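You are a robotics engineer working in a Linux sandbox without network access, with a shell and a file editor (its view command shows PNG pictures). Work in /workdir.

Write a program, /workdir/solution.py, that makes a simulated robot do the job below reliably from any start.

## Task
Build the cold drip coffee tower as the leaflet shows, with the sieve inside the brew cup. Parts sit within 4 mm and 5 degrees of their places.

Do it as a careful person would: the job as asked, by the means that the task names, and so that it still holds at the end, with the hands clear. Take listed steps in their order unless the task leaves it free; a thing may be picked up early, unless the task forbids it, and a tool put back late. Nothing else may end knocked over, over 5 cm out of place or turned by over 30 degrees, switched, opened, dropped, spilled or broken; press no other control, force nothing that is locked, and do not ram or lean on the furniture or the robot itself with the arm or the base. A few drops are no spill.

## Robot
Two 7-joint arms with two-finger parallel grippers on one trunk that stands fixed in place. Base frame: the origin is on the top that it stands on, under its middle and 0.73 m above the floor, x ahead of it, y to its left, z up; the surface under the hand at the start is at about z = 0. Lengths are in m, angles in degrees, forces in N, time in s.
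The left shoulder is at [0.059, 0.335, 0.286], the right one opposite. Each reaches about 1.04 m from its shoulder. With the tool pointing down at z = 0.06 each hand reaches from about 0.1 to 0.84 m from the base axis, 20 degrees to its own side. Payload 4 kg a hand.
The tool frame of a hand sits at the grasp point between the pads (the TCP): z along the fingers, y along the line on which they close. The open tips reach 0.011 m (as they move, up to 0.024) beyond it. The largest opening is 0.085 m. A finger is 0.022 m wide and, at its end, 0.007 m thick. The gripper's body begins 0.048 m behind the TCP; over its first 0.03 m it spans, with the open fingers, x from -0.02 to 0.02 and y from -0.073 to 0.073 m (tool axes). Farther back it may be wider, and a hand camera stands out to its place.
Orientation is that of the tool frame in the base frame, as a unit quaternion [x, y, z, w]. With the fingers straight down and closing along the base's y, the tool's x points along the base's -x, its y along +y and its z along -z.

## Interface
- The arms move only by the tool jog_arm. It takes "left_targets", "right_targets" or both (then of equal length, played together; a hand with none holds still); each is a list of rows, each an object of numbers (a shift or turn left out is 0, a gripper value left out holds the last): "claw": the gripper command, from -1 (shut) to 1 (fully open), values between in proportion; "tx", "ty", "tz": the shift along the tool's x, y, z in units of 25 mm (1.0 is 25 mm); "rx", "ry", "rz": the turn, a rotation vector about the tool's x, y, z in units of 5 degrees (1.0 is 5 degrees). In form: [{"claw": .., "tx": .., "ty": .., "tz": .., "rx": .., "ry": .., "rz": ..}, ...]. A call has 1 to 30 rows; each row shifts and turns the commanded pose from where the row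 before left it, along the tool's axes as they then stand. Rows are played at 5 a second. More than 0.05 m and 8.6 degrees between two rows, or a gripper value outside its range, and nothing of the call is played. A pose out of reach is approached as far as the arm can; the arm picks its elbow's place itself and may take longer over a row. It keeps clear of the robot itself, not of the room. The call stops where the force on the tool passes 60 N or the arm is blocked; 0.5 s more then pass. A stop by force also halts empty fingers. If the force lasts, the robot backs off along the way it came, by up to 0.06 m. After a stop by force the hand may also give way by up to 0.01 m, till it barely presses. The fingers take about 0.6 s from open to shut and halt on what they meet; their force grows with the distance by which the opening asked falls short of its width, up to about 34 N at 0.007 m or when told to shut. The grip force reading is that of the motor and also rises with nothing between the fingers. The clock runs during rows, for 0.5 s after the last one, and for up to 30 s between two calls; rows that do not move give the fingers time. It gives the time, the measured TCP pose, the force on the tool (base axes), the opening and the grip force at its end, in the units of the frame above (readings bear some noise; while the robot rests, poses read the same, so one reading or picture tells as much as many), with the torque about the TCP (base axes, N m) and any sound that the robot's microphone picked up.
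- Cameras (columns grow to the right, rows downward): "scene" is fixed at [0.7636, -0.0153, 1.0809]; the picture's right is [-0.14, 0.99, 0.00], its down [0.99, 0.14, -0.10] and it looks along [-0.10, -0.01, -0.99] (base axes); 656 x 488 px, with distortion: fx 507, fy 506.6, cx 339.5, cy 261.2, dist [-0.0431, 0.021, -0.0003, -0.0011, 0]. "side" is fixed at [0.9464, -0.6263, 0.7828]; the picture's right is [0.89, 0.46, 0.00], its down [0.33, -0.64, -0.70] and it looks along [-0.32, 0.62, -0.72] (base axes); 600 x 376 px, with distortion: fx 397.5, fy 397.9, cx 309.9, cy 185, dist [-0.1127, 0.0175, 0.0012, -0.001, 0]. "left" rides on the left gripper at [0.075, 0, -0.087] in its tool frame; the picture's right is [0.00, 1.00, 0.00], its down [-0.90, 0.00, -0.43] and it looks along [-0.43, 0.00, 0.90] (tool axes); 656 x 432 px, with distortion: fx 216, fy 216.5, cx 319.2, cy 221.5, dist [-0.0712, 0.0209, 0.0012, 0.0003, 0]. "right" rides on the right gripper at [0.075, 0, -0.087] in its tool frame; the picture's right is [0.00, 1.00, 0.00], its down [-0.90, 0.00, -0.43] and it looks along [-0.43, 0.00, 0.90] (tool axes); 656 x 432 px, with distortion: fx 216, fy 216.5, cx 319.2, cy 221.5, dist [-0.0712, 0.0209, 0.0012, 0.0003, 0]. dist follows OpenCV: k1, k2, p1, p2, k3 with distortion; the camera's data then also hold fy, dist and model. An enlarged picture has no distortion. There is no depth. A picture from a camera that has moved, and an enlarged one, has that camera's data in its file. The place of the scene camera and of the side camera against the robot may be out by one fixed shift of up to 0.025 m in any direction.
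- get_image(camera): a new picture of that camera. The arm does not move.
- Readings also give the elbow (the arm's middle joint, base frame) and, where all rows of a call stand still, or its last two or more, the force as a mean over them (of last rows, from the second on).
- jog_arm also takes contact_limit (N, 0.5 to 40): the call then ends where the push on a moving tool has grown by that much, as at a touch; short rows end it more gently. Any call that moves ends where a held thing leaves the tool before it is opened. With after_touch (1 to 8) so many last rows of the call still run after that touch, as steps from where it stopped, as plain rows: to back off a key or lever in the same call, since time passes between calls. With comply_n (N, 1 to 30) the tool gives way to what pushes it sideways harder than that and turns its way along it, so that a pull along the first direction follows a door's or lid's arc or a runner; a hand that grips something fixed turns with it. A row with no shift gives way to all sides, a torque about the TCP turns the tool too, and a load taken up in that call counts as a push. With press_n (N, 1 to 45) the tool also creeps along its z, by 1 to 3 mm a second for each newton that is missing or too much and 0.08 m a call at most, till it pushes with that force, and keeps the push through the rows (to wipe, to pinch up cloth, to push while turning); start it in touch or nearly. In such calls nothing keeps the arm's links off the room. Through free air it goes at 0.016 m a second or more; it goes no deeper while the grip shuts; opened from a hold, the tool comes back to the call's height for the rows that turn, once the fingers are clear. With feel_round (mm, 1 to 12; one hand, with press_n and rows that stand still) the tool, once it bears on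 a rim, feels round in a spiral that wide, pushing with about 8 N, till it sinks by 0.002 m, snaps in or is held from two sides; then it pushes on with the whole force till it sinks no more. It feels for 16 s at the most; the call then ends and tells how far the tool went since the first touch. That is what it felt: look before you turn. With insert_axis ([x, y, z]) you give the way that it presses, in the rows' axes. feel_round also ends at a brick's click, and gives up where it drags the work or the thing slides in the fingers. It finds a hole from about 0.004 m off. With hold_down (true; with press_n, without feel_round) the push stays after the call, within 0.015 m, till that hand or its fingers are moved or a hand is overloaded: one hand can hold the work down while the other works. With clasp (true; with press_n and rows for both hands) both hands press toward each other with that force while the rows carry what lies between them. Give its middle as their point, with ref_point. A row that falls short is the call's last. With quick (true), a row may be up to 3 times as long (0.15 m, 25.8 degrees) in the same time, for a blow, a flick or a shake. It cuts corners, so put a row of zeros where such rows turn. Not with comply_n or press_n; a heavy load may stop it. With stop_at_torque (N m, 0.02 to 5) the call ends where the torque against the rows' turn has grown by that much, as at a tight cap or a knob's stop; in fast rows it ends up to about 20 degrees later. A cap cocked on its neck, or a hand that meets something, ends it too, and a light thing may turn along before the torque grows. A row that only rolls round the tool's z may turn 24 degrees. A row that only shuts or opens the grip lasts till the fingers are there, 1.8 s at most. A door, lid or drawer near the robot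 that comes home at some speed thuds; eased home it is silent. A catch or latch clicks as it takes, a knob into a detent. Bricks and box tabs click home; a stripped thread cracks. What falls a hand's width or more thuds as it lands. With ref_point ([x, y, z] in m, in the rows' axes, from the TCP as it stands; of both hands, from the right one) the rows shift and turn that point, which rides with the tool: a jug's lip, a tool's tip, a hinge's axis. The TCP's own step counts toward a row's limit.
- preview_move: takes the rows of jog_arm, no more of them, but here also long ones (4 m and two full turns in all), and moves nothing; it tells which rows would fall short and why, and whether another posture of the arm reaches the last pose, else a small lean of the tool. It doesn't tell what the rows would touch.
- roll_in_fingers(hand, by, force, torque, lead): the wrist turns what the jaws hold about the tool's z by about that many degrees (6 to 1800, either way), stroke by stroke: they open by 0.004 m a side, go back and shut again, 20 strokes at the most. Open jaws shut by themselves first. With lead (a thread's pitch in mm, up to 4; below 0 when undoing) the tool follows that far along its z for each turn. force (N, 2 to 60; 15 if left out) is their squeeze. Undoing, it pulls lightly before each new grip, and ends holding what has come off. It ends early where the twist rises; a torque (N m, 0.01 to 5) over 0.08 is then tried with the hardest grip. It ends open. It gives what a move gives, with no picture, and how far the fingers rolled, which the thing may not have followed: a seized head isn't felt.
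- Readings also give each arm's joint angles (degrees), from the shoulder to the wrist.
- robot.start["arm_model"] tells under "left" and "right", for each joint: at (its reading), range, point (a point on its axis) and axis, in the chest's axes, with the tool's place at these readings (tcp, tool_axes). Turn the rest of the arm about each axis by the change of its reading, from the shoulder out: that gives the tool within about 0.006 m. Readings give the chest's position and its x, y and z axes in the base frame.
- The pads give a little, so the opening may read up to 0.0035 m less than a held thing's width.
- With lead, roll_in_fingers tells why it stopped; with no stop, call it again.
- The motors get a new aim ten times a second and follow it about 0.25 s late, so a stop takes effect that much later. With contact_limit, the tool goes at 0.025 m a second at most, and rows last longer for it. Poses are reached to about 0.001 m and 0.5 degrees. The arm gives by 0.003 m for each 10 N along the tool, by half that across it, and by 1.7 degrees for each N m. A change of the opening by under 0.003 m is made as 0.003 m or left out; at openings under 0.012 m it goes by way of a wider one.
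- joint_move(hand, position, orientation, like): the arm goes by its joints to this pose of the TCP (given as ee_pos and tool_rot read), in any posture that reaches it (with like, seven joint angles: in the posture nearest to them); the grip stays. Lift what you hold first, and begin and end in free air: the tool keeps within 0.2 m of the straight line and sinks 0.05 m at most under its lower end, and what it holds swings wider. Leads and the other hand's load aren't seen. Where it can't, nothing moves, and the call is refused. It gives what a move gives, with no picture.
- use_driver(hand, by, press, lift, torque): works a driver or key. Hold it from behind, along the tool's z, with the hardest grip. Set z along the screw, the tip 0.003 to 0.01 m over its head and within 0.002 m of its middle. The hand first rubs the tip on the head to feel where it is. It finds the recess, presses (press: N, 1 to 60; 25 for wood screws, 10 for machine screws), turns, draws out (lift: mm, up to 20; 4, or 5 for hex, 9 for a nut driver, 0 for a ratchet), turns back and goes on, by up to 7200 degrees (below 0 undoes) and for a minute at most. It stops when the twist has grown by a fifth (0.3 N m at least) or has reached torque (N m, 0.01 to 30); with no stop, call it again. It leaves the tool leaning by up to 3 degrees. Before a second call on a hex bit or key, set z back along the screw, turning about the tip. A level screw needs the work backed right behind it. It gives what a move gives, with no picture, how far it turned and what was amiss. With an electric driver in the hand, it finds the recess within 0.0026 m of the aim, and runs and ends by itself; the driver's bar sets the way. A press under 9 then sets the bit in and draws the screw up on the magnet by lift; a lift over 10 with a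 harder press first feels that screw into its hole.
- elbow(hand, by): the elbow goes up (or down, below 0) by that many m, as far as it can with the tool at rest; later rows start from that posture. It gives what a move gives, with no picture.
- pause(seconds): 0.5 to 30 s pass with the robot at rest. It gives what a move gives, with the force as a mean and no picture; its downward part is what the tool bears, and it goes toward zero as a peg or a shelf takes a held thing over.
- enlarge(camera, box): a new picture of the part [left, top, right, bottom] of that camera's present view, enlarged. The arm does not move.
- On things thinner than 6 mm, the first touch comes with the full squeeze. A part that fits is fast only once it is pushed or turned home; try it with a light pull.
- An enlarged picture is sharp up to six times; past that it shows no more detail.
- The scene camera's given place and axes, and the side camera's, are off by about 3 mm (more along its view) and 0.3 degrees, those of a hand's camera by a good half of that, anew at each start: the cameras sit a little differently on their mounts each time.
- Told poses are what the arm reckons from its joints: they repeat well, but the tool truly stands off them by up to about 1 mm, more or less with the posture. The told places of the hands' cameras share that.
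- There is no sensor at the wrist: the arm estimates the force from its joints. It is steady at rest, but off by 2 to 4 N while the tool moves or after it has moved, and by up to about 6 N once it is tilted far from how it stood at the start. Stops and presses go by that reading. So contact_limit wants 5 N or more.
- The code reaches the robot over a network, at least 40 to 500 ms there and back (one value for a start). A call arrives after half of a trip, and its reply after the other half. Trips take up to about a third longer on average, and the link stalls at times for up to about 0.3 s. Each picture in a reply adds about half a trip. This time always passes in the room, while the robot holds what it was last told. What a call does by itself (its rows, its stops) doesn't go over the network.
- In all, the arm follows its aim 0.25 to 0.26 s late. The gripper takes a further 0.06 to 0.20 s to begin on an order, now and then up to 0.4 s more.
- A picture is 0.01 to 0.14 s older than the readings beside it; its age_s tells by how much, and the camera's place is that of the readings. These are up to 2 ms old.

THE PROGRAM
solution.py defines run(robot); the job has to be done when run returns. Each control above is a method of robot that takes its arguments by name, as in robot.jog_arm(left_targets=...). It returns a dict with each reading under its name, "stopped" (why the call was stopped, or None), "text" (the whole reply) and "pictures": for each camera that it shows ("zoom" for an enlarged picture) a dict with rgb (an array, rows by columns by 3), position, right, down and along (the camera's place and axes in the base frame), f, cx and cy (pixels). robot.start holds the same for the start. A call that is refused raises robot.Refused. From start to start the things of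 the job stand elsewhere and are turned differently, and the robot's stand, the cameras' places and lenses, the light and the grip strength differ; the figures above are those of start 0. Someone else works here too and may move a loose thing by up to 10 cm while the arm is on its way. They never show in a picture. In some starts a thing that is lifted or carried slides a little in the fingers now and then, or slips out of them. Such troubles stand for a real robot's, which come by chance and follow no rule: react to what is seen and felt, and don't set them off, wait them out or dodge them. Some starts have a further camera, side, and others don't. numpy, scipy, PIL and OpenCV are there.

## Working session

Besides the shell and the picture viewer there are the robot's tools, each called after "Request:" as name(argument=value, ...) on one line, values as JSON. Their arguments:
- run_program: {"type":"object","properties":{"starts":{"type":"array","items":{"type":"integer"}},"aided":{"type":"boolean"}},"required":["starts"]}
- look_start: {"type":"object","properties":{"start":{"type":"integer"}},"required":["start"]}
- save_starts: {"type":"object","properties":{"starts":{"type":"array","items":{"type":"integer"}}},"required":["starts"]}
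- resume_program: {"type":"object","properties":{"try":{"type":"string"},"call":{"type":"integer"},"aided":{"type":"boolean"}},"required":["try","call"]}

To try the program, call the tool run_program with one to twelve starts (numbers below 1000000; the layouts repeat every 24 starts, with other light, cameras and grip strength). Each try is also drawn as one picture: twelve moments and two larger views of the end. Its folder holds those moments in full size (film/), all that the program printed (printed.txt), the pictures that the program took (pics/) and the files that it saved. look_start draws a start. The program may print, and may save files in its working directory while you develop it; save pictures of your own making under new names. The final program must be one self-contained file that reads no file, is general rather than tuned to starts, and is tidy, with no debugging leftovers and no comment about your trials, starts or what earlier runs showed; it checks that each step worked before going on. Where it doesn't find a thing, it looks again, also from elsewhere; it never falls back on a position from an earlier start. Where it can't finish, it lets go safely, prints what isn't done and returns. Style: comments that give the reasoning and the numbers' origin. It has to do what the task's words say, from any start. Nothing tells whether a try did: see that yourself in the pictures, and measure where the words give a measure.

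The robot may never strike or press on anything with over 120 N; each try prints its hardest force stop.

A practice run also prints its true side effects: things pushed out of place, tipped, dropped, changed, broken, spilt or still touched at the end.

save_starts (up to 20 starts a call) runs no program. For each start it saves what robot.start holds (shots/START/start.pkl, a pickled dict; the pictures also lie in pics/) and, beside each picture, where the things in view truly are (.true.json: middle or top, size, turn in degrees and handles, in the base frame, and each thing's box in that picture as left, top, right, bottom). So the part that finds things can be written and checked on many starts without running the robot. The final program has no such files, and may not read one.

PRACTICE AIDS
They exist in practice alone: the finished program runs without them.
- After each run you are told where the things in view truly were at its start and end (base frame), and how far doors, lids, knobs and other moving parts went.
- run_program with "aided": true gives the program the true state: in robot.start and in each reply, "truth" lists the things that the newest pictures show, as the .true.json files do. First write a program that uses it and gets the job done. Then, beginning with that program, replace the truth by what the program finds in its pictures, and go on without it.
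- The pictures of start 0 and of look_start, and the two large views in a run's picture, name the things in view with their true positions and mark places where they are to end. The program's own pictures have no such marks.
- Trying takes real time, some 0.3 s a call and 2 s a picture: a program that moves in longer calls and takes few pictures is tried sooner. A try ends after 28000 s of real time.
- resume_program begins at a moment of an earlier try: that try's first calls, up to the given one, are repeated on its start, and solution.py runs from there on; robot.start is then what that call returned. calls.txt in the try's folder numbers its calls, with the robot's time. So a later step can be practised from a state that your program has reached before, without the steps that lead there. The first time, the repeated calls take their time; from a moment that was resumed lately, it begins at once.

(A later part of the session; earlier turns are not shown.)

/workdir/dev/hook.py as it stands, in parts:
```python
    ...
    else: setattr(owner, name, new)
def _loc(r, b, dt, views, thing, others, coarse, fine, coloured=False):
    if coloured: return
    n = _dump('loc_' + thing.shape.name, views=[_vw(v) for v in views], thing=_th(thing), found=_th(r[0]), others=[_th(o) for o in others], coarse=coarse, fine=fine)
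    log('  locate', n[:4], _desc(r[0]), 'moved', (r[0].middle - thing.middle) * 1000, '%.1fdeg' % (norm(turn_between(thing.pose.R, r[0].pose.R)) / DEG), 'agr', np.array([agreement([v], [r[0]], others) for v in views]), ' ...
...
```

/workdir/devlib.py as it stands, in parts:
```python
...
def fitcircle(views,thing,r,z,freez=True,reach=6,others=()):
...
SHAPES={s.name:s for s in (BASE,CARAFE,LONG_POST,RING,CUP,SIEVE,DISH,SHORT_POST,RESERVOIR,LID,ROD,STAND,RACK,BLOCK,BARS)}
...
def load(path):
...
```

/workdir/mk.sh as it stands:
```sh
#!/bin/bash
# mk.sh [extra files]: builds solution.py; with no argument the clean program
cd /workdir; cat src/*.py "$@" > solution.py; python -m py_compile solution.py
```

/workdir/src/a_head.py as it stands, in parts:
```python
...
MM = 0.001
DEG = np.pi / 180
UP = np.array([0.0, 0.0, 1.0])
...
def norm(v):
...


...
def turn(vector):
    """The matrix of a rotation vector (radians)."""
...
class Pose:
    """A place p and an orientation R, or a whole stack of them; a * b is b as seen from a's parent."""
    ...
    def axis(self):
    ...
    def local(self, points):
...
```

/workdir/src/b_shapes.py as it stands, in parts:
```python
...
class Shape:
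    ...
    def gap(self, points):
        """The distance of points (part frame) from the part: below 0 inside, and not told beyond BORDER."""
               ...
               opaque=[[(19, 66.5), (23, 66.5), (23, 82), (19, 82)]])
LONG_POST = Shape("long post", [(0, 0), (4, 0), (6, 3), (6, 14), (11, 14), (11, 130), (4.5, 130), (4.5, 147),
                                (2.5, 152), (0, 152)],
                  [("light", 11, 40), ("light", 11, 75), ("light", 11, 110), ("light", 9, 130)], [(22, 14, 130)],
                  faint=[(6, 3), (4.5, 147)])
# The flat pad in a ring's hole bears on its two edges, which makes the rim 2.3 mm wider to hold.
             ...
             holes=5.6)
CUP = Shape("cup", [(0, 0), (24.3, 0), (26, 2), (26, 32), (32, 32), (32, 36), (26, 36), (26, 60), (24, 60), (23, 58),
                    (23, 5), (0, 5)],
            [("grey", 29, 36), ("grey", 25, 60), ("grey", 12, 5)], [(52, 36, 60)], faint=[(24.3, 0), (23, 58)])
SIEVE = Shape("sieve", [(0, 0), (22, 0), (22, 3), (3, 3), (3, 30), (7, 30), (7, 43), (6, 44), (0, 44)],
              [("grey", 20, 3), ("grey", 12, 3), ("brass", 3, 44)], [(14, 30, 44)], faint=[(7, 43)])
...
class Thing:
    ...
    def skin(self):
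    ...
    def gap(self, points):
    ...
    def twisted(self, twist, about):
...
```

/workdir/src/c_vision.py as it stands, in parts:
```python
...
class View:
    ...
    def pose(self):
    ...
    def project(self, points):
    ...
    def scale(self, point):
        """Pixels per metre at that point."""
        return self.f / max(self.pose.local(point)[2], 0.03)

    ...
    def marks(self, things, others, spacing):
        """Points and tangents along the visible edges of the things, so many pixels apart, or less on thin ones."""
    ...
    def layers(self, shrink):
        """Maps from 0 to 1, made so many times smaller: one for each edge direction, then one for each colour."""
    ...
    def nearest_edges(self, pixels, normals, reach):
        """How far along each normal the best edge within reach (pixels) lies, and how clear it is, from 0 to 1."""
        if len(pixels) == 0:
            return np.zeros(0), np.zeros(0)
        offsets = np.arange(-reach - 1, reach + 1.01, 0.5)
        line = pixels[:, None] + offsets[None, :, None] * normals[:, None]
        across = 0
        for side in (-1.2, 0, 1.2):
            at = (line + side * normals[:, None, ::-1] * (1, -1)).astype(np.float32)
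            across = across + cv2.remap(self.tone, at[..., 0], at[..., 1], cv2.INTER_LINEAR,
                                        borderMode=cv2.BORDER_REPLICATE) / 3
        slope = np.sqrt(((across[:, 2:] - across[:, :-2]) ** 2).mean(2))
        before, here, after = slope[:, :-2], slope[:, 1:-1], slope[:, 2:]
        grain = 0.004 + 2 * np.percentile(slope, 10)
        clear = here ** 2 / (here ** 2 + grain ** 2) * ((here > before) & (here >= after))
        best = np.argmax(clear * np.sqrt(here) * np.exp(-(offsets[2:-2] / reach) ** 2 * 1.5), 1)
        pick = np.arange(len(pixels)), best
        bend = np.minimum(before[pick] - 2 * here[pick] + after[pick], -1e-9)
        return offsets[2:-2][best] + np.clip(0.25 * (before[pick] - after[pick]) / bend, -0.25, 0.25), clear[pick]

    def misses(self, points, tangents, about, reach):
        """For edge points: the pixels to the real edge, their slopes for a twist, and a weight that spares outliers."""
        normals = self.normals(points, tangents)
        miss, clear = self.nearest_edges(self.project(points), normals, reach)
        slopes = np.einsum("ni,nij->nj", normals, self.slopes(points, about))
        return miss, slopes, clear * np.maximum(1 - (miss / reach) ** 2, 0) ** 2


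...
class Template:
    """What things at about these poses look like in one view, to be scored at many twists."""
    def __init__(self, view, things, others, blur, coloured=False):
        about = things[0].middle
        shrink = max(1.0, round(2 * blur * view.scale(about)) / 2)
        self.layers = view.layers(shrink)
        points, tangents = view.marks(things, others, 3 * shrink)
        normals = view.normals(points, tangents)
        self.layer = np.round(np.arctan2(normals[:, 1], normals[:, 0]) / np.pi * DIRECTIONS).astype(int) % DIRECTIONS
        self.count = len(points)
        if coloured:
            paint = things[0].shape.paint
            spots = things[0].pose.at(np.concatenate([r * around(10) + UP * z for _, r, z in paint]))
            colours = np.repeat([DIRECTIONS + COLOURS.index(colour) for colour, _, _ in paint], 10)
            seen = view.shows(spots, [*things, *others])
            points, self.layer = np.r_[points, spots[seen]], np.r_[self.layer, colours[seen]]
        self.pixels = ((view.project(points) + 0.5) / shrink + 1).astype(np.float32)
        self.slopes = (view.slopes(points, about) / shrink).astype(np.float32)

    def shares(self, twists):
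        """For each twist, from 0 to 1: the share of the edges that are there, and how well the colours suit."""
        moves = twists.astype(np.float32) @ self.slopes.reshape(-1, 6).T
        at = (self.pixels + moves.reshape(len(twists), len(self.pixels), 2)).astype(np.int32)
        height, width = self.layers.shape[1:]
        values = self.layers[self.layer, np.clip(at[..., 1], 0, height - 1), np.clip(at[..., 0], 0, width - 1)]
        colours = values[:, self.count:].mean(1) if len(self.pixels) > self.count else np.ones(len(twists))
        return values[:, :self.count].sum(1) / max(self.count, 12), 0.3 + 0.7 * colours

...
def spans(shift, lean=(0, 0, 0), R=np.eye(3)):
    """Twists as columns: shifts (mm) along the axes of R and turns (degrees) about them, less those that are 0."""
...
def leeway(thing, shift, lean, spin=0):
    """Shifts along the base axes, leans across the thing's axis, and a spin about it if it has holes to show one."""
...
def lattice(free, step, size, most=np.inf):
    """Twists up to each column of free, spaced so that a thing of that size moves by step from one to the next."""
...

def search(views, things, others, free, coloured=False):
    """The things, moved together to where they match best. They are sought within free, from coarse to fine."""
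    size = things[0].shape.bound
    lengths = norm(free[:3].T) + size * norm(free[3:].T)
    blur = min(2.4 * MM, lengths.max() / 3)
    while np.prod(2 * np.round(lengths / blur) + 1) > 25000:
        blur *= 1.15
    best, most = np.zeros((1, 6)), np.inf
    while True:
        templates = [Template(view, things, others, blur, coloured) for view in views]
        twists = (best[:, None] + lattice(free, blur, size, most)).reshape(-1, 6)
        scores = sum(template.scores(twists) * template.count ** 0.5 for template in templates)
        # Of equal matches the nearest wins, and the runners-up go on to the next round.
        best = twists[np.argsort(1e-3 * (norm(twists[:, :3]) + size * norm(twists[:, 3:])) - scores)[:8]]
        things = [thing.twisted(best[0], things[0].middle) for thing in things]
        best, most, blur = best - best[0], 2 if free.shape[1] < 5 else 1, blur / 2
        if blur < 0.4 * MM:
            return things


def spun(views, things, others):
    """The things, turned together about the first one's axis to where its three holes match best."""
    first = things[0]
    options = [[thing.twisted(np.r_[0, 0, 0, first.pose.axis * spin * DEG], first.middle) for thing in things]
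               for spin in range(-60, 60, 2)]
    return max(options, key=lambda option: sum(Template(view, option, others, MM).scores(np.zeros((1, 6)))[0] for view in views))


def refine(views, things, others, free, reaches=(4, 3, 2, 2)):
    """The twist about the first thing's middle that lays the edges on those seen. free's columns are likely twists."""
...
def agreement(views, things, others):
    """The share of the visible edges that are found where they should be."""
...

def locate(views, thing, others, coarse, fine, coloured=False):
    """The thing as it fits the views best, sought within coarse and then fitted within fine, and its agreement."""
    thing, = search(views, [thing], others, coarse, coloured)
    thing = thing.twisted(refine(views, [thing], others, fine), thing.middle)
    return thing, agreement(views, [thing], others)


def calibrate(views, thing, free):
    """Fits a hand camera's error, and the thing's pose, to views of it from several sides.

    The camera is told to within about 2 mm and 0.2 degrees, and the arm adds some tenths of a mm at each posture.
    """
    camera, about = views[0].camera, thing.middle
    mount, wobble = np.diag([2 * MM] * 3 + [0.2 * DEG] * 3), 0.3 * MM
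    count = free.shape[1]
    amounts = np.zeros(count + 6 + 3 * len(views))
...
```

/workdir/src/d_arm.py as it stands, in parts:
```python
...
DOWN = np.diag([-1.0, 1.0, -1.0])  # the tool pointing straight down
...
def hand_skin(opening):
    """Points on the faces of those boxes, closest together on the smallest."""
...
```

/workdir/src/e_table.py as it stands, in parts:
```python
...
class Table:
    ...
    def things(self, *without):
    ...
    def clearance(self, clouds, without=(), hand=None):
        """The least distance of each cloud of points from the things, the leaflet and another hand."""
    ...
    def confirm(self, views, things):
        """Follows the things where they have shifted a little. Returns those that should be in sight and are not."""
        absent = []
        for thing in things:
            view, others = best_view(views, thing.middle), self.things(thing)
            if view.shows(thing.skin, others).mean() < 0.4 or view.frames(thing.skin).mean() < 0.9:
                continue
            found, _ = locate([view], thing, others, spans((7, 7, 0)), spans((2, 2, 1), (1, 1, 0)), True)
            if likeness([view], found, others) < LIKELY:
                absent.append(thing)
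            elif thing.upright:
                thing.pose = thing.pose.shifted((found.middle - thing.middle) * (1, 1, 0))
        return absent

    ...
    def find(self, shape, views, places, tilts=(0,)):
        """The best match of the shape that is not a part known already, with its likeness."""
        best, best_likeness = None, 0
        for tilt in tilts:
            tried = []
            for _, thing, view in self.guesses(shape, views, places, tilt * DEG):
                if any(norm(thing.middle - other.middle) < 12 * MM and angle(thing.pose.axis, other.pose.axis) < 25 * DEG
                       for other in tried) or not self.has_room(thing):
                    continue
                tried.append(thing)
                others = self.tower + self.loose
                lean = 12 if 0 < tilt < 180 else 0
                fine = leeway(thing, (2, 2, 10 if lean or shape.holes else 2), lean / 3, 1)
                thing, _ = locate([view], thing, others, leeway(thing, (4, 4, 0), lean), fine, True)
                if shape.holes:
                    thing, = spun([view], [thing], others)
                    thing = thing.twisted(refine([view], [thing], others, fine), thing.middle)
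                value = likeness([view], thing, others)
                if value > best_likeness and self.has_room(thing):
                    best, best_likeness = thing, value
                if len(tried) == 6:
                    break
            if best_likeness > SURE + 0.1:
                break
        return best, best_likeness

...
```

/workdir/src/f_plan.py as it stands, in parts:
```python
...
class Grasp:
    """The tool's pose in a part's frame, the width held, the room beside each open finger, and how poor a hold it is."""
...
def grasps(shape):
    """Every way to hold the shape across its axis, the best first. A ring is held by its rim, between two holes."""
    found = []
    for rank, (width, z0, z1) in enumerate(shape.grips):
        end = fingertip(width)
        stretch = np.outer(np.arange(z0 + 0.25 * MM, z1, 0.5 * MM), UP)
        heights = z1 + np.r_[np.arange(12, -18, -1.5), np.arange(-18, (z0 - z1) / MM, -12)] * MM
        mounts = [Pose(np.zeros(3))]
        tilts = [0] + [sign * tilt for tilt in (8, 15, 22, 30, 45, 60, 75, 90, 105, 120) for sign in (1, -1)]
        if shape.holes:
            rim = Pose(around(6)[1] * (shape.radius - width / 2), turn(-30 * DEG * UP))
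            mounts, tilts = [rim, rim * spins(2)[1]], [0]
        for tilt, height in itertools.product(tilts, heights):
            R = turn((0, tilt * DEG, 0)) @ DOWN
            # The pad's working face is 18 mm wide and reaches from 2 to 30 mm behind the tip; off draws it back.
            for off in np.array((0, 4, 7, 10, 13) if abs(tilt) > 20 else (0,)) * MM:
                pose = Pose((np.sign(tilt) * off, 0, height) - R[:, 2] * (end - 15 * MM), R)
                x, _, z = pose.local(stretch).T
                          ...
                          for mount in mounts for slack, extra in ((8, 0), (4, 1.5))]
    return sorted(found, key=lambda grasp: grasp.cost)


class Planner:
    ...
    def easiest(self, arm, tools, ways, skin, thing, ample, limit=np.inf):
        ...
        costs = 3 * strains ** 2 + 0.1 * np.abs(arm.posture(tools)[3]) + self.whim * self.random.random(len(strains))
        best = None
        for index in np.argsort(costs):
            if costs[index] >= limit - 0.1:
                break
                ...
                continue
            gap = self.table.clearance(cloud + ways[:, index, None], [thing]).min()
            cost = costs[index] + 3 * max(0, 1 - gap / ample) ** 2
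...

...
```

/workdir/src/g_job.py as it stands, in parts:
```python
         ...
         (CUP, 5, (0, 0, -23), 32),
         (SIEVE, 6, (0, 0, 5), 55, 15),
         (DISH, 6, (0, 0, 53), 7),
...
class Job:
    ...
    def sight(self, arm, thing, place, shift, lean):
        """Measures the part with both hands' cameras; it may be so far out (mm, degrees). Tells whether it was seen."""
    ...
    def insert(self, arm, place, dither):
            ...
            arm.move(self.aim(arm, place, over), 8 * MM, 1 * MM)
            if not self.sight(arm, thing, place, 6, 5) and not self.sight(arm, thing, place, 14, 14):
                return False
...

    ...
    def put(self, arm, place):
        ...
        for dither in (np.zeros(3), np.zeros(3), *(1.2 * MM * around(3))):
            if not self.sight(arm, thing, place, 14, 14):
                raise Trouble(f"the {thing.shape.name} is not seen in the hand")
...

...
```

View /workdir/pics/m.png

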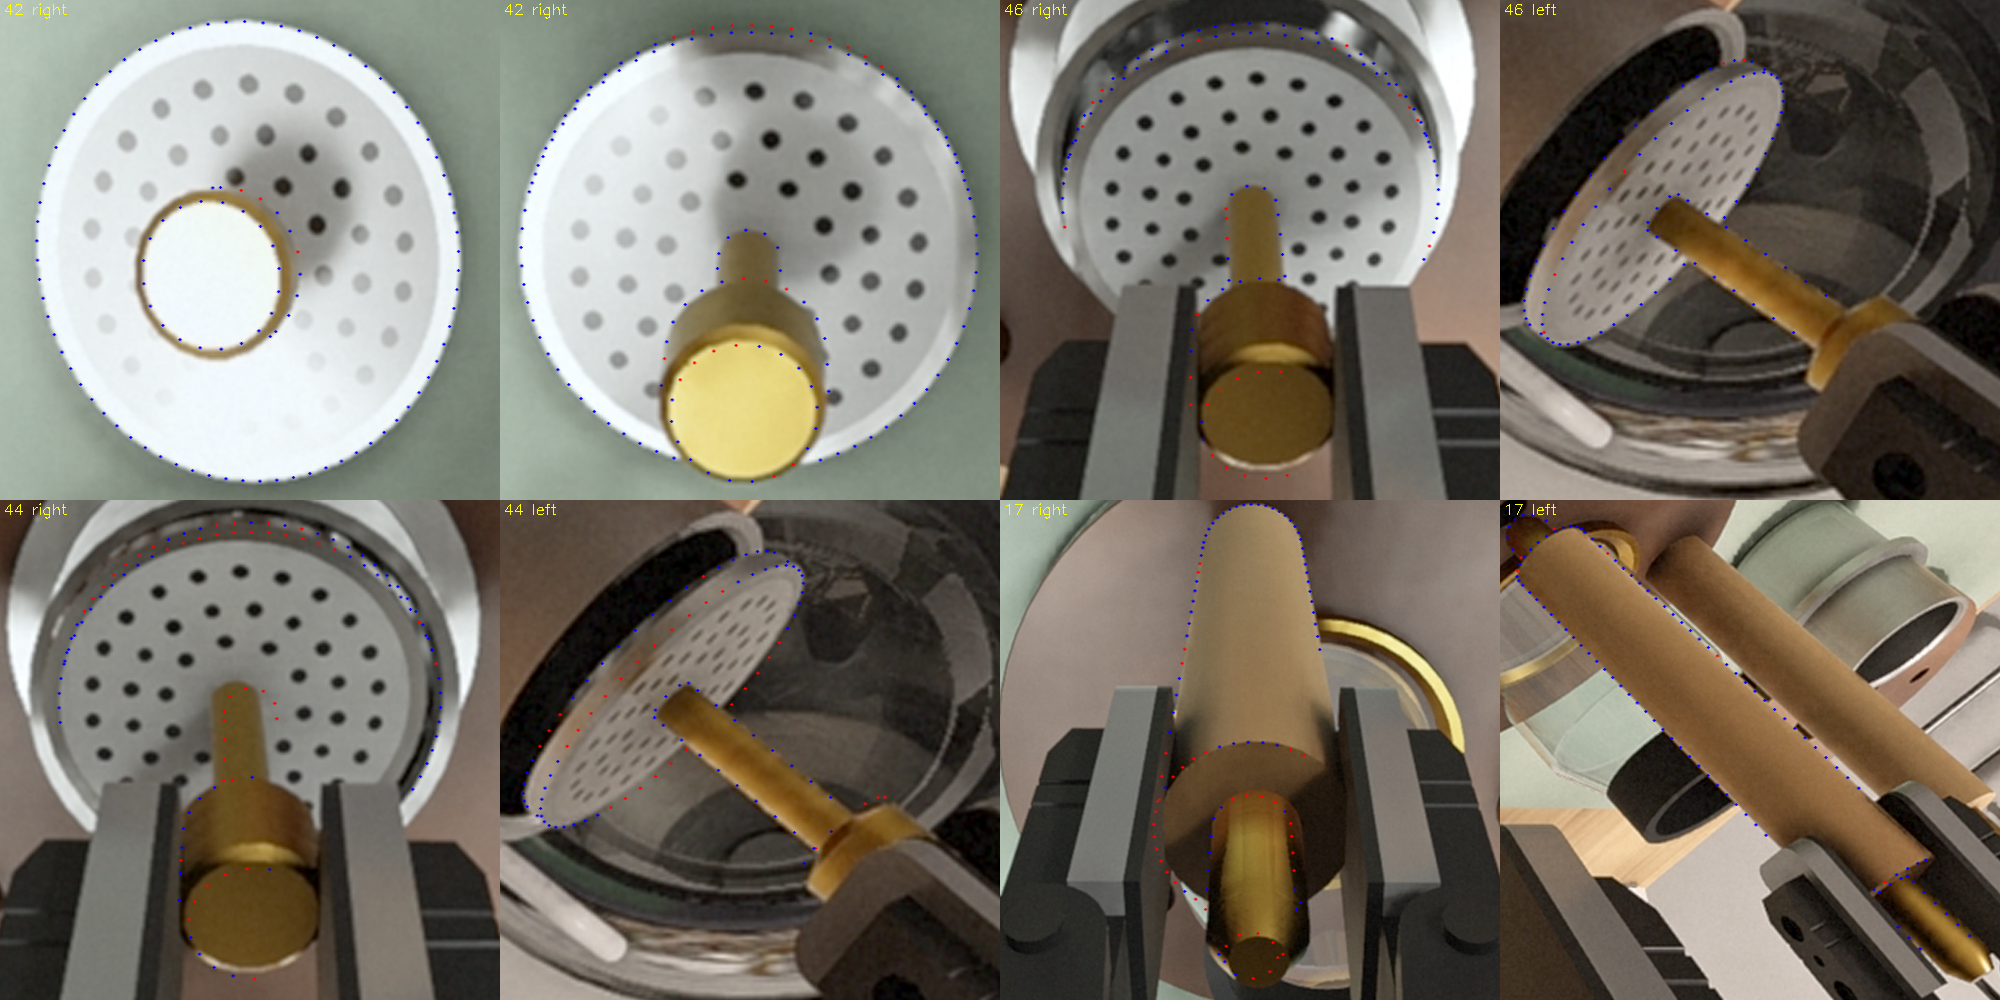

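```bash
cd /workdir; python - <<'E'
s=open('/workdir/src/c_vision.py').read()
# stretch
s=s.replace('''        """For edge points: the pixels to the real edge, their slopes for a twist, and a weight that spares outliers."""
        normals = self.normals(points, tangents)
        miss, clear = self.nearest_edges(self.project(points), normals, reach)
        slopes = np.einsum("ni,nij->nj", normals, self.slopes(points, about))
''','''        """For edge points: the steps to the real edge, their slopes for a twist, and a weight that spares outliers.

        A step is a pixel, or 0.3 mm where that is more: no size here is known more closely.
        """
        normals = self.normals(points, tangents)
        step = np.maximum(self.scale(points) * 0.3 * MM, 1)[:, None]
        miss, clear = self.nearest_edges(self.project(points), normals * step, reach)
        slopes = np.einsum("ni,nij->nj", normals / step, self.slopes(points, about))
''')
s=s.replace('''        return self.f / max(self.pose.local(point)[2], 0.03)''','''        return self.f / np.maximum(self.pose.local(point)[..., 2], 0.03)''')
s=s.replace('''How far along each normal the best edge within reach (pixels) lies''','''How many normals' lengths away the best edge within reach lies''')
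# exact perspective in templates
s=s.replace('''        self.pixels = ((view.project(points) + 0.5) / shrink + 1).astype(np.float32)
        self.slopes = (view.slopes(points, about) / shrink).astype(np.float32)
''','''        # The points as (column, row, 1) times their depth, which a small twist changes in proportion.
        lens = np.r_[np.c_[np.eye(2) * view.f, view.centre + 0.5 + shrink] / shrink, [UP]] @ view.pose.R.T
        self.points = (lens @ (points - view.pose.p).T).astype(np.float32)
        self.slopes = np.concatenate(np.broadcast_arrays(lens[:, None], np.cross(points - about, lens[:, None])), 2)
''')
s=s.replace('''        moves = twists.astype(np.float32) @ self.slopes.reshape(-1, 6).T
        at = (self.pixels + moves.reshape(len(twists), len(self.pixels), 2)).astype(np.int32)
        height, width = self.layers.shape[1:]
        values = self.layers[self.layer, np.clip(at[..., 1], 0, height - 1), np.clip(at[..., 0], 0, width - 1)]
        colours = values[:, self.count:].mean(1) if len(self.pixels) > self.count else np.ones(len(twists))
''','''        x, y, depth = self.points[:, None] + twists.astype(np.float32) @ np.swapaxes(self.slopes, 1, 2).astype(np.float32)
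        height, width = self.layers.shape[1:]
        values = self.layers[self.layer, np.clip(y / depth, 0, height - 1).astype(np.int32),
                             np.clip(x / depth, 0, width - 1).astype(np.int32)]
        colours = values[:, self.count:].mean(1) if len(self.layer) > self.count else np.ones(len(twists))
''')
a=s.index('def search('); b=s.index('def spun(')
s=s[:a]+'''def peaks(views, things, others, free, coloured=False, count=1):
    """The things, moved together to each of the best few matches within free, sought from coarse to fine."""
    size = things[0].shape.bound

    def apart(twists):
        return norm(twists[:, :3]) + size * norm(twists[:, 3:])

    def rate(templates, twists):  # of equal matches the nearest wins
        return sum(template.scores(twists) * template.count ** 0.5 for template in templates) - 1e-3 * apart(twists)

    coarse = min(2.4 * MM, size / 18, apart(free.T).max() / 3)
    while np.prod(2 * np.round(apart(free.T) / coarse) + 1) > 30000:
        coarse *= 1.1
    twists = lattice(free, coarse, size)
    scores = rate([Template(view, things, others, coarse, coloured) for view in views], twists)
    for _ in range(count):
        best = twists[np.argmax(scores)]
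        scores[apart(twists - best) < 3.5 * coarse] = -1
        found, blur = things, coarse
        while True:
            found = [thing.twisted(best, found[0].middle) for thing in found]
            if blur < 0.7 * MM:
                break
            blur *= 0.6
            templates = [Template(view, found, others, blur, coloured) for view in views]
            best, steps = np.zeros(6), lattice(free, blur, size, 1)
            for _ in range(3):
                best = best + steps[np.argmax(rate(templates, best + steps))]
        yield found


def search(views, things, others, free):
    return next(peaks(views, things, others, free))


'''+s[b:]
a=s.index('def locate('); b=s.index('def calibrate(')
s=s[:a]+'''def locate(views, thing, others, coarse, fine, coloured=False, count=3):
    """The thing as it fits the views best, sought within coarse and then fitted within fine, and its agreement.

    Where the pictures do not clearly speak for another pose, it is taken to be about where it was expected.
    """
    fits = []
    for start, in [[thing], *peaks(views, [thing], others, coarse, coloured, count)]:
        found = start.twisted(refine(views, [start], others, fine), start.middle)
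        fits.append((found, agreement(views, [found], others)))
    return max(fits, key=lambda fit: fit[1] + 0.04 * (fit is fits[0]))


'''+s[b:]
open('/workdir/src/c_vision.py','w').write(s)
s=open('/workdir/src/b_shapes.py').read()
s=s.replace('[(0, 0), (22, 0), (22, 3), (3, 3), (3, 30), (7, 30), (7, 43), (6, 44), (0, 44)]','[(0, 0), (22, 0), (22, 3), (20, 3), (3, 3), (3, 30), (7, 30), (7, 43), (6, 44), (0, 44)]')
open('/workdir/src/b_shapes.py','w').write(s)
s=open('/workdir/src/e_table.py').read()
s=s.replace('leeway(thing, (4, 4, 0), lean), fine, True)','leeway(thing, (4, 4, 0), lean), fine, True, 1)').replace('spans((2, 2, 1), (1, 1, 0)), True)','spans((2, 2, 1), (1, 1, 0)), True, 1)')
open('/workdir/src/e_table.py','w').write(s)
E
python bench.py 013_start2 4 10 16 17 22 28 34 35 43 44 46
```

```text
4 carafe ref 0.78 [ 1.169  -1.5174 -0.6137] tilt 0.5 0.0/0.78 0.0/0.78 0.0/0.78 0.0/0.78 0.0/0.78 0.0/0.78 0.0/0.78 0.0/0.78
10 long post ref 0.78 [ 1.4839 -1.8548  1.5382] tilt 0.6 0.1/0.77 0.1/0.77 0.0/0.78 0.1/0.78 0.0/0.78 0.0/0.78 0.1/0.77 0.0/0.78
16 long post ref 0.72 [  0.9788  -1.0622 -13.321 ] tilt 1.1 0.0/0.72 0.1/0.72 0.1/0.73 0.1/0.74 0.1/0.73 0.1/0.72 0.1/0.72 0.0/0.73
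17 long post ref 0.71 [-0.1832 -0.6586 -0.1792] tilt 0.4 0.4/0.70 0.4/0.70 0.4/0.70 0.5/0.70 0.3/0.71 0.4/0.71 0.3/0.71 0.4/0.70
22 long post ref 0.80 [ 0.3449 -2.1794  1.9777] tilt 1.0 0.5/0.78 0.7/0.77 0.2/0.79 0.1/0.79 0.0/0.80 0.1/0.79 0.5/0.78 0.1/0.79
28 ring ref 0.88 [ 0.9546 -1.9723  0.4997] tilt 0.4 0.0/0.88 0.0/0.88 0.0/0.88 0.0/0.88 0.0/0.88 0.0/0.88 0.0/0.88 0.0/0.88
34 cup ref 0.80 [ 0.8394 -1.9225  0.3713] tilt 1.3 0.0/0.80 0.0/0.80 0.0/0.80 0.0/0.80 0.0/0.80 0.0/0.80 0.0/0.80 0.0/0.80
35 cup ref 0.80 [-0.0905 -0.3442  0.2313] tilt 0.2 0.0/0.80 0.0/0.80 0.0/0.80 0.0/0.80 0.0/0.80 0.0/0.80 0.0/0.80 0.0/0.80
43 sieve ref 0.75 [ 0.4785 -1.7336  1.5619] tilt 2.8 0.1/0.75 0.0/0.75 0.1/0.75 0.1/0.75 0.2/0.75 0.1/0.75 0.2/0.75 0.0/0.75
44 sieve ref 0.76 [-0.2022  0.4736 -1.2512] tilt 6.3 0.0/0.75 0.0/0.76 0.0/0.76 0.1/0.75 0.1/0.75 0.2/0.75 0.3/0.74 0.2/0.75
46 sieve ref 0.74 [ 0.0614 -0.1067  0.2449] tilt 0.3 0.1/0.74 0.2/0.74 0.3/0.74 0.2/0.74 0.3/0.74 0.1/0.74 0.1/0.74 0.1/0.74
88 88 0.35s each
```

```bash
cd /workdir; cat > fitm.py <<'E'
from devlib import *
import collections
name=sys.argv[1]; S=SHAPES[name]; res=collections.defaultdict(list)
for f in sorted(sum([glob.glob(f'runs/{r}/d*_loc_{name.replace(" ","_")}.pkl') for r in sys.argv[2:]],[])):
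    d=load(f); views,others=d['views'],d['others']
    if len(views)<2: continue
    t,v=locate(views,d['found'],others,spans((2,2,2),(4,4,0)),leeway(d['found'],(1.5,1.5,1.5),2,2))
    ag=[agreement([w],[t],others) for w in views]
    if min(ag)<0.5: continue
    tool=views[0].hands[0].pose
    if os.environ.get('V'): print(f[-25:],'%.2f'%v,t.pose.p*1000,'tilt',t.pose.axis[:2]/DEG,'tool',tool.axis[:2]/DEG)
    for r,z in S.outline:
        if r>0:
            c=fitcircle(views,t,r,z,reach=3,others=others)
            if c and c[3]>25: res[round(r*1000,1),round(z*1000,1)].append(c)
for k,x in res.items():
    x=np.array(x); print(k,len(x),'r %.2f +- %.2f  z %.2f +- %.2f  rms %.2f'%(np.median(x[:,0]),x[:,0].std(),np.median(x[:,1]),x[:,1].std(),np.median(x[:,2])))
E
V=1 python fitm.py sieve 013_start2; V=1 python fitm.py cup 013_start2;  python fitm.py ring 013_start2; python fitm.py carafe 013_start2;  python fitm.py "long post" 013_start2
```

```text
start2/d041_loc_sieve.pkl 0.84 [ 663.514  -196.3926    9.5971] tilt [0.3973 0.1605] tool [0.2212 0.0595]
start2/d042_loc_sieve.pkl 0.84 [ 663.5119 -196.3935    9.5788] tilt [0.4136 0.185 ] tool [0.2212 0.0595]
start2/d043_loc_sieve.pkl 0.75 [549.3585 -28.196  211.2999] tilt [ 2.1613 -1.7633] tool [-0.2928 -0.4922]
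start2/d044_loc_sieve.pkl 0.75 [550.787  -24.4121 185.9124] tilt [-3.1428 -5.5764] tool [4.8941 3.748 ]
start2/d045_loc_sieve.pkl 0.75 [548.7039 -24.4164 187.6222] tilt [ 0.5885 -1.6151] tool [1.3394 0.0562]
start2/d046_loc_sieve.pkl 0.74 [549.6246 -27.4145 187.3761] tilt [ 0.1987 -0.4156] tool [ 1.4658 -1.751 ]
start2/d048_loc_sieve.pkl 0.73 [549.7151 -28.1076 202.43  ] tilt [0.1155 0.6262] tool [ 1.5593 -2.5793]
start2/d049_loc_sieve.pkl 0.75 [549.225  -27.8236 187.2601] tilt [-0.4163  0.0319] tool [ 1.958  -2.0433]
start2/d051_loc_sieve.pkl 0.72 [548.8875 -27.0018 204.7868] tilt [0.3346 0.5127] tool [ 1.4471 -2.0064]
start2/d052_loc_sieve.pkl 0.73 [548.9922 -27.3191 186.8635] tilt [0.0464 0.1326] tool [ 1.4471 -2.0064]
(np.float64(22.0), np.float64(0.0)) 10 r 22.11 +- 0.05  z 0.21 +- 1.02  rms 0.33
(np.float64(22.0), np.float64(3.0)) 10 r 22.07 +- 0.03  z 2.83 +- 0.06  rms 0.33
(np.float64(20.0), np.float64(3.0)) 10 r 20.13 +- 0.07  z 3.30 +- 0.19  rms 0.35
(np.float64(3.0), np.float64(3.0)) 10 r 2.90 +- 0.02  z 3.20 +- 0.11  rms 0.26
(np.float64(7.0), np.float64(30.0)) 10 r 6.95 +- 0.30  z 31.00 +- 0.52  rms 0.36
(np.float64(7.0), np.float64(43.0)) 10 r 6.68 +- 0.17  z 41.87 +- 0.40  rms 0.42
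(np.float64(6.0), np.float64(44.0)) 10 r 6.04 +- 0.12  z 43.27 +- 0.26  rms 0.34
3_start2/d032_loc_cup.pkl 0.75 [ 591.1306 -191.3453    8.9395] tilt [-0.2308  0.1792] tool [ 0.2808 -0.1617]
3_start2/d033_loc_cup.pkl 0.75 [ 591.1288 -191.3437    8.9377] tilt [-0.2291  0.1773] tool [ 0.2808 -0.1617]
3_start2/d034_loc_cup.pkl 0.80 [549.9311 -30.2837 183.7718] tilt [ 1.1996 -0.4033] tool [ 0.2813 -0.3795]
3_start2/d035_loc_cup.pkl 0.80 [549.7718 -27.1798 158.9346] tilt [0.129  0.1225] tool [ 1.2232 -0.8569]
3_start2/d036_loc_cup.pkl 0.76 [549.5866 -28.3379 148.5722] tilt [0.7171 1.0533] tool [ 1.2232 -0.8569]
3_start2/d037_loc_cup.pkl 0.79 [549.8336 -28.6116 168.4289] tilt [0.6594 1.0265] tool [ 1.2232 -0.8569]
3_start2/d038_loc_cup.pkl 0.80 [550.5621 -27.308  158.9923] tilt [-0.2025 -0.2859] tool [2.1434 0.5171]
3_start2/d039_loc_cup.pkl 0.72 [549.2889 -26.9754 121.2801] tilt [-0.0355 -0.1065] tool [1.6749 0.4463]
3_start2/d040_loc_cup.pkl 0.81 [549.202  -27.1616 121.019 ] tilt [-0.068  -0.0614] tool [1.7821 0.4912]
(np.float64(32.0), np.float64(32.0)) 9 r 31.85 +- 0.32  z 31.75 +- 1.36  rms 0.32
(np.float64(32.0), np.float64(36.0)) 9 r 32.05 +- 0.07  z 36.06 +- 0.12  rms 0.29
(np.float64(26.0), np.float64(36.0)) 9 r 25.94 +- 0.04  z 35.84 +- 0.31  rms 0.33
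(np.float64(26.0), np.float64(60.0)) 9 r 26.01 +- 0.03  z 60.00 +- 0.10  rms 0.31
(np.float64(24.0), np.float64(60.0)) 9 r 23.96 +- 0.20  z 60.18 +- 0.33  rms 0.38
(np.float64(23.0), np.float64(58.0)) 9 r 22.86 +- 0.08  z 58.94 +- 0.12  rms 0.32
(np.float64(23.0), np.float64(5.0)) 8 r 22.69 +- 0.52  z 5.29 +- 0.95  rms 0.30
(np.float64(24.3), np.float64(0.0)) 4 r 23.81 +- 0.88  z 0.07 +- 0.66  rms 0.34
(np.float64(26.0), np.float64(2.0)) 5 r 25.69 +- 0.13  z 1.43 +- 0.52  rms 0.40
(np.float64(26.8), np.float64(0.0)) 6 r 26.80 +- 0.09  z 0.32 +- 0.12  rms 0.23
(np.float64(78.0), np.float64(9.0)) 6 r 77.90 +- 0.09  z 8.98 +- 0.14  rms 0.34
(np.float64(26.8), np.float64(9.0)) 6 r 26.62 +- 0.10  z 8.93 +- 0.06  rms 0.34
(np.float64(78.0), np.float64(0.0)) 4 r 78.08 +- 0.02  z 0.18 +- 0.03  rms 0.30
(np.float64(27.5), np.float64(0.0)) 6 r 27.91 +- 0.12  z 0.07 +- 0.25  rms 0.34
(np.float64(30.0), np.float64(3.0)) 6 r 30.11 +- 0.07  z 4.00 +- 0.75  rms 0.37
(np.float64(30.0), np.float64(50.5)) 6 r 30.05 +- 0.06  z 50.16 +- 0.05  rms 0.34
(np.float64(23.0), np.float64(66.5)) 6 r 22.87 +- 0.03  z 66.40 +- 0.15  rms 0.19
(np.float64(23.0), np.float64(82.0)) 6 r 22.89 +- 0.03  z 82.08 +- 0.05  rms 0.26
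(np.float64(19.0), np.float64(82.0)) 6 r 19.11 +- 0.09  z 82.23 +- 0.20  rms 0.41
(np.float64(19.0), np.float64(66.5)) 6 r 19.05 +- 0.04  z 66.81 +- 0.05  rms 0.14
(np.float64(11.0), np.float64(130.0)) 18 r 10.94 +- 0.08  z 130.05 +- 0.09  rms 0.35
(np.float64(4.5), np.float64(130.0)) 18 r 4.81 +- 0.14  z 130.01 +- 0.37  rms 0.31
(np.float64(4.5), np.float64(147.0)) 18 r 4.94 +- 0.28  z 146.62 +- 0.60  rms 0.42
(np.float64(2.5), np.float64(152.0)) 18 r 2.67 +- 0.23  z 152.82 +- 0.52  rms 0.40
(np.float64(4.0), np.float64(0.0)) 6 r 3.63 +- 1.24  z -0.45 +- 1.34  rms 0.34
(np.float64(6.0), np.float64(3.0)) 6 r 3.73 +- 0.79  z 0.06 +- 0.88  rms 0.34
(np.float64(11.0), np.float64(14.0)) 13 r 11.04 +- 0.09  z 14.54 +- 0.31  rms 0.28
```

```bash
cd /workdir; python - <<'E'
s=open('/workdir/src/b_shapes.py').read()
s=s.replace('''[(0, 0), (22, 0), (22, 3), (20, 3), (3, 3), (3, 30), (7, 30), (7, 43), (6, 44), (0, 44)],
              [("grey", 20, 3), ("grey", 12, 3), ("brass", 3, 44)], [(14, 30, 44)], faint=[(7, 43)])''','''[(0, 0), (21.3, 0), (22, 0.8), (22, 3.6), (20, 4), (3, 4), (3, 31.5), (7, 31.5), (7, 42), (6, 44),
                        (0, 44)],
              [("grey", 19, 4), ("grey", 12, 4), ("brass", 3, 44)], [(14, 31.5, 43)], faint=[(21.3, 0), (7, 42)])''')
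s=s.replace('''(11, 130), (4.5, 130), (4.5, 147),
                                (2.5, 152), (0, 152)]''','''(11, 130), (4.9, 130), (4.9, 146),
                                (2.7, 152), (0, 152)]''').replace('faint=[(6, 3), (4.5, 147)]','faint=[(6, 3), (4.9, 146)]')
s=s.replace('''(23, 58),
                    (23, 5), (0, 5)]''','''(23, 59),
                    (23, 4.5), (0, 4.5)]''').replace('("grey", 12, 5)]','("grey", 12, 4.5)]').replace('(23, 58)])','(23, 59)])')
open('/workdir/src/b_shapes.py','w').write(s)
E
cat > t11.py <<'E'
from devlib import *
for n in (43,46,47,50,53,54):
    d=load(f'runs/013_start2/d{n:03d}'); g=d['thing']
    f,v=locate(d['views'],g,d['others'],d['coarse'],d['fine'])
    f0=g.twisted(refine(d['views'],[g],d['others'],d['fine']),g.middle)
    print(n,'%.2f'%v,(f.middle-g.middle)*1000,f.pose.axis[:2]/DEG,'null %.2f'%agreement(d['views'],[f0],d['others']),(f0.middle-g.middle)*1000,[len(v.marks([f],d['others'],5)[0]) for v in d['views']])
for s in SHAPES.values():
    t=time.time(); print(s.name,len(grasps(s)),'%.1fs'%(time.time()-t))
print(len(hand_skin(0.05)))
E
python t11.py;  python fitm.py sieve 013_start2
```

```text
43 0.74 [ 0.4219 -1.7779  0.5864] [ 1.8404 -1.2188] null 0.54 [-0.0969 -0.3067 -0.2568] [204, 202]
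46 0.79 [ 0.0338 -0.0958 -0.4716] [ 0.0661 -0.2456] null 0.79 [ 0.0338 -0.0958 -0.4716] [201, 192]
47 0.75 [-0.416  -0.2737 -2.0332] [ 0.1498 -0.0969] null 0.75 [-0.416  -0.2737 -2.0332] [39, 0]
50 0.74 [-0.6755 -0.6319 -1.709 ] [-0.1294 -0.384 ] null 0.74 [-0.6755 -0.6319 -1.709 ] [42, 0]
53 0.75 [-0.9607 -0.0614 -0.8672] [-0.0085  0.0223] null 0.75 [-0.9607 -0.0614 -0.8672] [42, 0]
54 0.87 [ 0.5378 -0.8024 -0.5432] [0.0922 0.0208] null 0.87 [ 0.5378 -0.8024 -0.5432] [96, 3]
base 0 0.0s
carafe 3876 0.4s
long post 3730 0.3s
ring 72 0.0s
cup 1348 0.2s
sieve 2140 0.2s
dish 2408 0.2s
short post 3384 0.3s
reservoir 3174 0.2s
lid 2304 0.2s
rod 2432 0.2s
stand 0 0.0s
rack 0 0.0s
block 0 0.0s
bars 0 0.0s
1698
(np.float64(22.0), np.float64(0.8)) 10 r 22.11 +- 0.05  z 0.93 +- 1.02  rms 0.33
(np.float64(22.0), np.float64(3.6)) 10 r 22.06 +- 0.03  z 3.57 +- 0.04  rms 0.31
(np.float64(20.0), np.float64(4.0)) 10 r 20.13 +- 0.07  z 4.05 +- 0.18  rms 0.35
(np.float64(3.0), np.float64(4.0)) 10 r 2.88 +- 0.02  z 3.92 +- 0.11  rms 0.25
(np.float64(7.0), np.float64(31.5)) 10 r 6.94 +- 0.10  z 31.66 +- 0.25  rms 0.39
(np.float64(7.0), np.float64(42.0)) 10 r 6.61 +- 0.15  z 42.05 +- 0.21  rms 0.43
(np.float64(6.0), np.float64(44.0)) 10 r 6.03 +- 0.09  z 43.80 +- 0.13  rms 0.33
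(np.float64(21.3), np.float64(0.0)) 8 r 22.07 +- 0.73  z 0.90 +- 0.55  rms 0.33
```

```bash
cd /workdir; python - <<'E'
s=open('/workdir/src/f_plan.py').read()
a=s.index('        for tilt, height in itertools.product(tilts, heights):'); b=s.index('    return sorted(found, key=lambda grasp: grasp.cost)')
s=s[:a]+'''        for tilt in tilts:
            R, options, kept = turn((0, tilt * DEG, 0)) @ DOWN, [], []
            # The pad's working face is 18 mm wide and reaches from 2 to 30 mm behind the tip; off draws it back.
            for height, off in itertools.product(heights, np.array((0, 4, 7, 10, 13) if abs(tilt) > 20 else (0,)) * MM):
                pose = Pose((np.sign(tilt) * off, 0, height) - R[:, 2] * (end - 15 * MM), R)
                x, _, z = pose.local(stretch).T
                contact = np.sum((np.abs(x) < 9 * MM) & (z < end - 2 * MM) & (z > end - 30 * MM)) * 0.5 * MM
                if contact >= 3.5 * MM and shape.gap((mounts[0] * pose).at(hand_skin(width + 6 * MM))).min() >= 2 * MM:
                    options.append((abs(tilt) / 18 + 5 * (1 - contact / min(z1 - z0, 28 * MM)) + off / (10 * MM)
                                    + (z1 - height) / (60 * MM) + 3 * rank, pose))
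            for cost, pose in sorted(options, key=lambda option: option[0]):
                if all(norm(pose.p - other) > (1 + min(abs(tilt) / 8, 3) + cost / 3 * bool(tilt)) * MM for other in kept):
                    kept.append(pose.p)
                    found += [Grasp(mount * pose, width, slack * MM, cost + extra)
                              for mount in mounts for slack, extra in ((8, 0), (4, 1.5))]
'''+s[b:]
a=s.index('        best = None\n        for index in np.argsort(costs):\n            if costs[index] >= limit - 0.1'); b=s.index('            gap = self.table.clearance(cloud + ways')
s=s[:a]+'''        order = np.argsort(costs)
        order = order[(strains[order] <= 1) & (costs[order] < limit)]
        order = order[tools[order].at(skin)[..., 2].min(-1) > self.table.level + 2.5 * MM]
        if len(order):  # a sample of the points rules most of them out quickly
            order = order[self.table.clearance(tools[order].at(skin[::11]), [thing]) > 1.5 * MM]
        best = None
        for index in order:
            if costs[index] >= limit - 0.1:
                break
            cloud = tools[index].at(skin)
'''+s[b:]
open('/workdir/src/f_plan.py','w').write(s)
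s=open('/workdir/src/g_job.py').read()
s=s.replace('(SIEVE, 6, (0, 0, 5), 55, 15)','(SIEVE, 6, (0, 0, 4.5), 55.5, 15)')
s=s.replace('''self.sight(arm, thing, place, 6, 5) and not self.sight(arm, thing, place, 14, 14)''','''self.sight(arm, thing, place, 6, 5) and not self.sight(arm, thing, place, 22, 14)''').replace('if not self.sight(arm, thing, place, 14, 14):','if not self.sight(arm, thing, place, 22, 14):')
open('/workdir/src/g_job.py','w').write(s)
s=open('/workdir/dev/hook.py').read()
s=s.replace('coarse, fine, coloured=False):','coarse, fine, coloured=False, count=3):')
open('/workdir/dev/hook.py','w').write(s)
E
python t11.py | tail -16 | tr '\n' ';'; ./mk.sh dev/hook.py
```

```text
base 0 0.0s;carafe 576 0.6s;long post 850 0.5s;ring 72 0.0s;cup 200 0.2s;sieve 360 0.3s;dish 364 0.2s;short post 700 0.4s;reservoir 614 0.5s;lid 368 0.2s;rod 352 0.2s;stand 0 0.0s;rack 0 0.0s;block 0 0.0s;bars 0 0.0s;1698;
```

Request:
run_program(starts=[2])

```text
start 2: the program ran to its end; ended at 1336 s after 852 calls; force stops 0; side effects: none; picture: runs/014_start2/film.png
truly, at the start (base frame, m): long post middle [0.695, -0.275, 0.085], turned 90.0 degrees; short post middle [0.695, 0.225, 0.058], turned 90.0 degrees; long post middle [0.695, -0.335, 0.085], turned 90.0 degrees; short post middle [0.695, 0.285, 0.058], turned 90.0 degrees; long post middle [0.695, -0.395, 0.085], turned 90.0 degrees; short post middle [0.695, 0.345, 0.058], turned 90.0 degrees; wooden ring middle [0.525, -0.345, 0.023], turned 90.0 degrees; wooden ring middle [0.525, 0.295, 0.023], turned 90.0 degrees; small carafe middle [0.488, -0.211, 0.049], turned -97.0 degrees; steel brew cup middle [0.59, -0.19, 0.038], turned 90.0 degrees; coffee sieve middle [0.663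, -0.195, 0.03], turned 110.0 degrees; white drip dish middle [0.59, 0.14, 0.019], turned 90.0 degrees; blue water reservoir middle [0.48, 0.14, 0.061], turned 90.0 degrees; reservoir lid middle [0.721, 0.108, 0.018], turned 110.0 degrees; brass valve rod middle [0.704, 0.026, 0.057], turned 90.0 degrees; coffee tower leaflet middle [0.253, -0.243, 0.133], turned 87.0 degrees
truly, at the end (base frame, m): long post middle [0.58, 0.026, 0.09], turned 120.0 degrees; short post middle [0.49, -0.026, 0.202], turned 75.0 degrees; long post middle [0.58, -0.077, 0.09], turned 90.0 degrees; short post middle [0.58, 0.026, 0.202], turned 90.0 degrees; long post middle [0.49, -0.026, 0.09], turned 135.0 degrees; short post middle [0.58, -0.077, 0.202], turned 78.0 degrees; wooden ring middle [0.55, -0.025, 0.148], turned 89.0 degrees; wooden ring middle [0.55, -0.025, 0.242], turned 90.0 degrees; small carafe middle [0.55, -0.026, 0.069], turned -83.0 degrees; steel brew cup middle [0.55, -0.026, 0.15], turned 105.0 degrees; coffee sieve middle [0.551, -0.026, 0.146], turned 138.0 degrees; white drip dish middle [0.549, -0.026, 0.184], turned 60.0 degrees; blue water reservoir middle [0.549, -0.026, 0.269], turned 75.0 degrees; reservoir lid middle [0.549, -0.026, 0.324], turned 150.0 degrees; brass valve rod middle [0.711, -0.014, 0.032], turned -28.0 degrees; coffee tower leaflet middle [0.253, -0.243, 0.133], turned 87.0 degrees
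Trouble: the sieve slipped out of the fingers.
Trouble: the lid was held badly.
Trouble: the lid was held badly.
Trouble: the rod does not go in.
Trouble: the rod does not go in.
Trouble: the rod was held badly.
Trouble: the rod is not where it was seen.
Trouble: the rod is not where it was seen.
Trouble: the rod is not where it was seen.
Trouble: the rod is not where it was seen.
Trouble: the rod was not between the fingers.
Not in place: rod.
```

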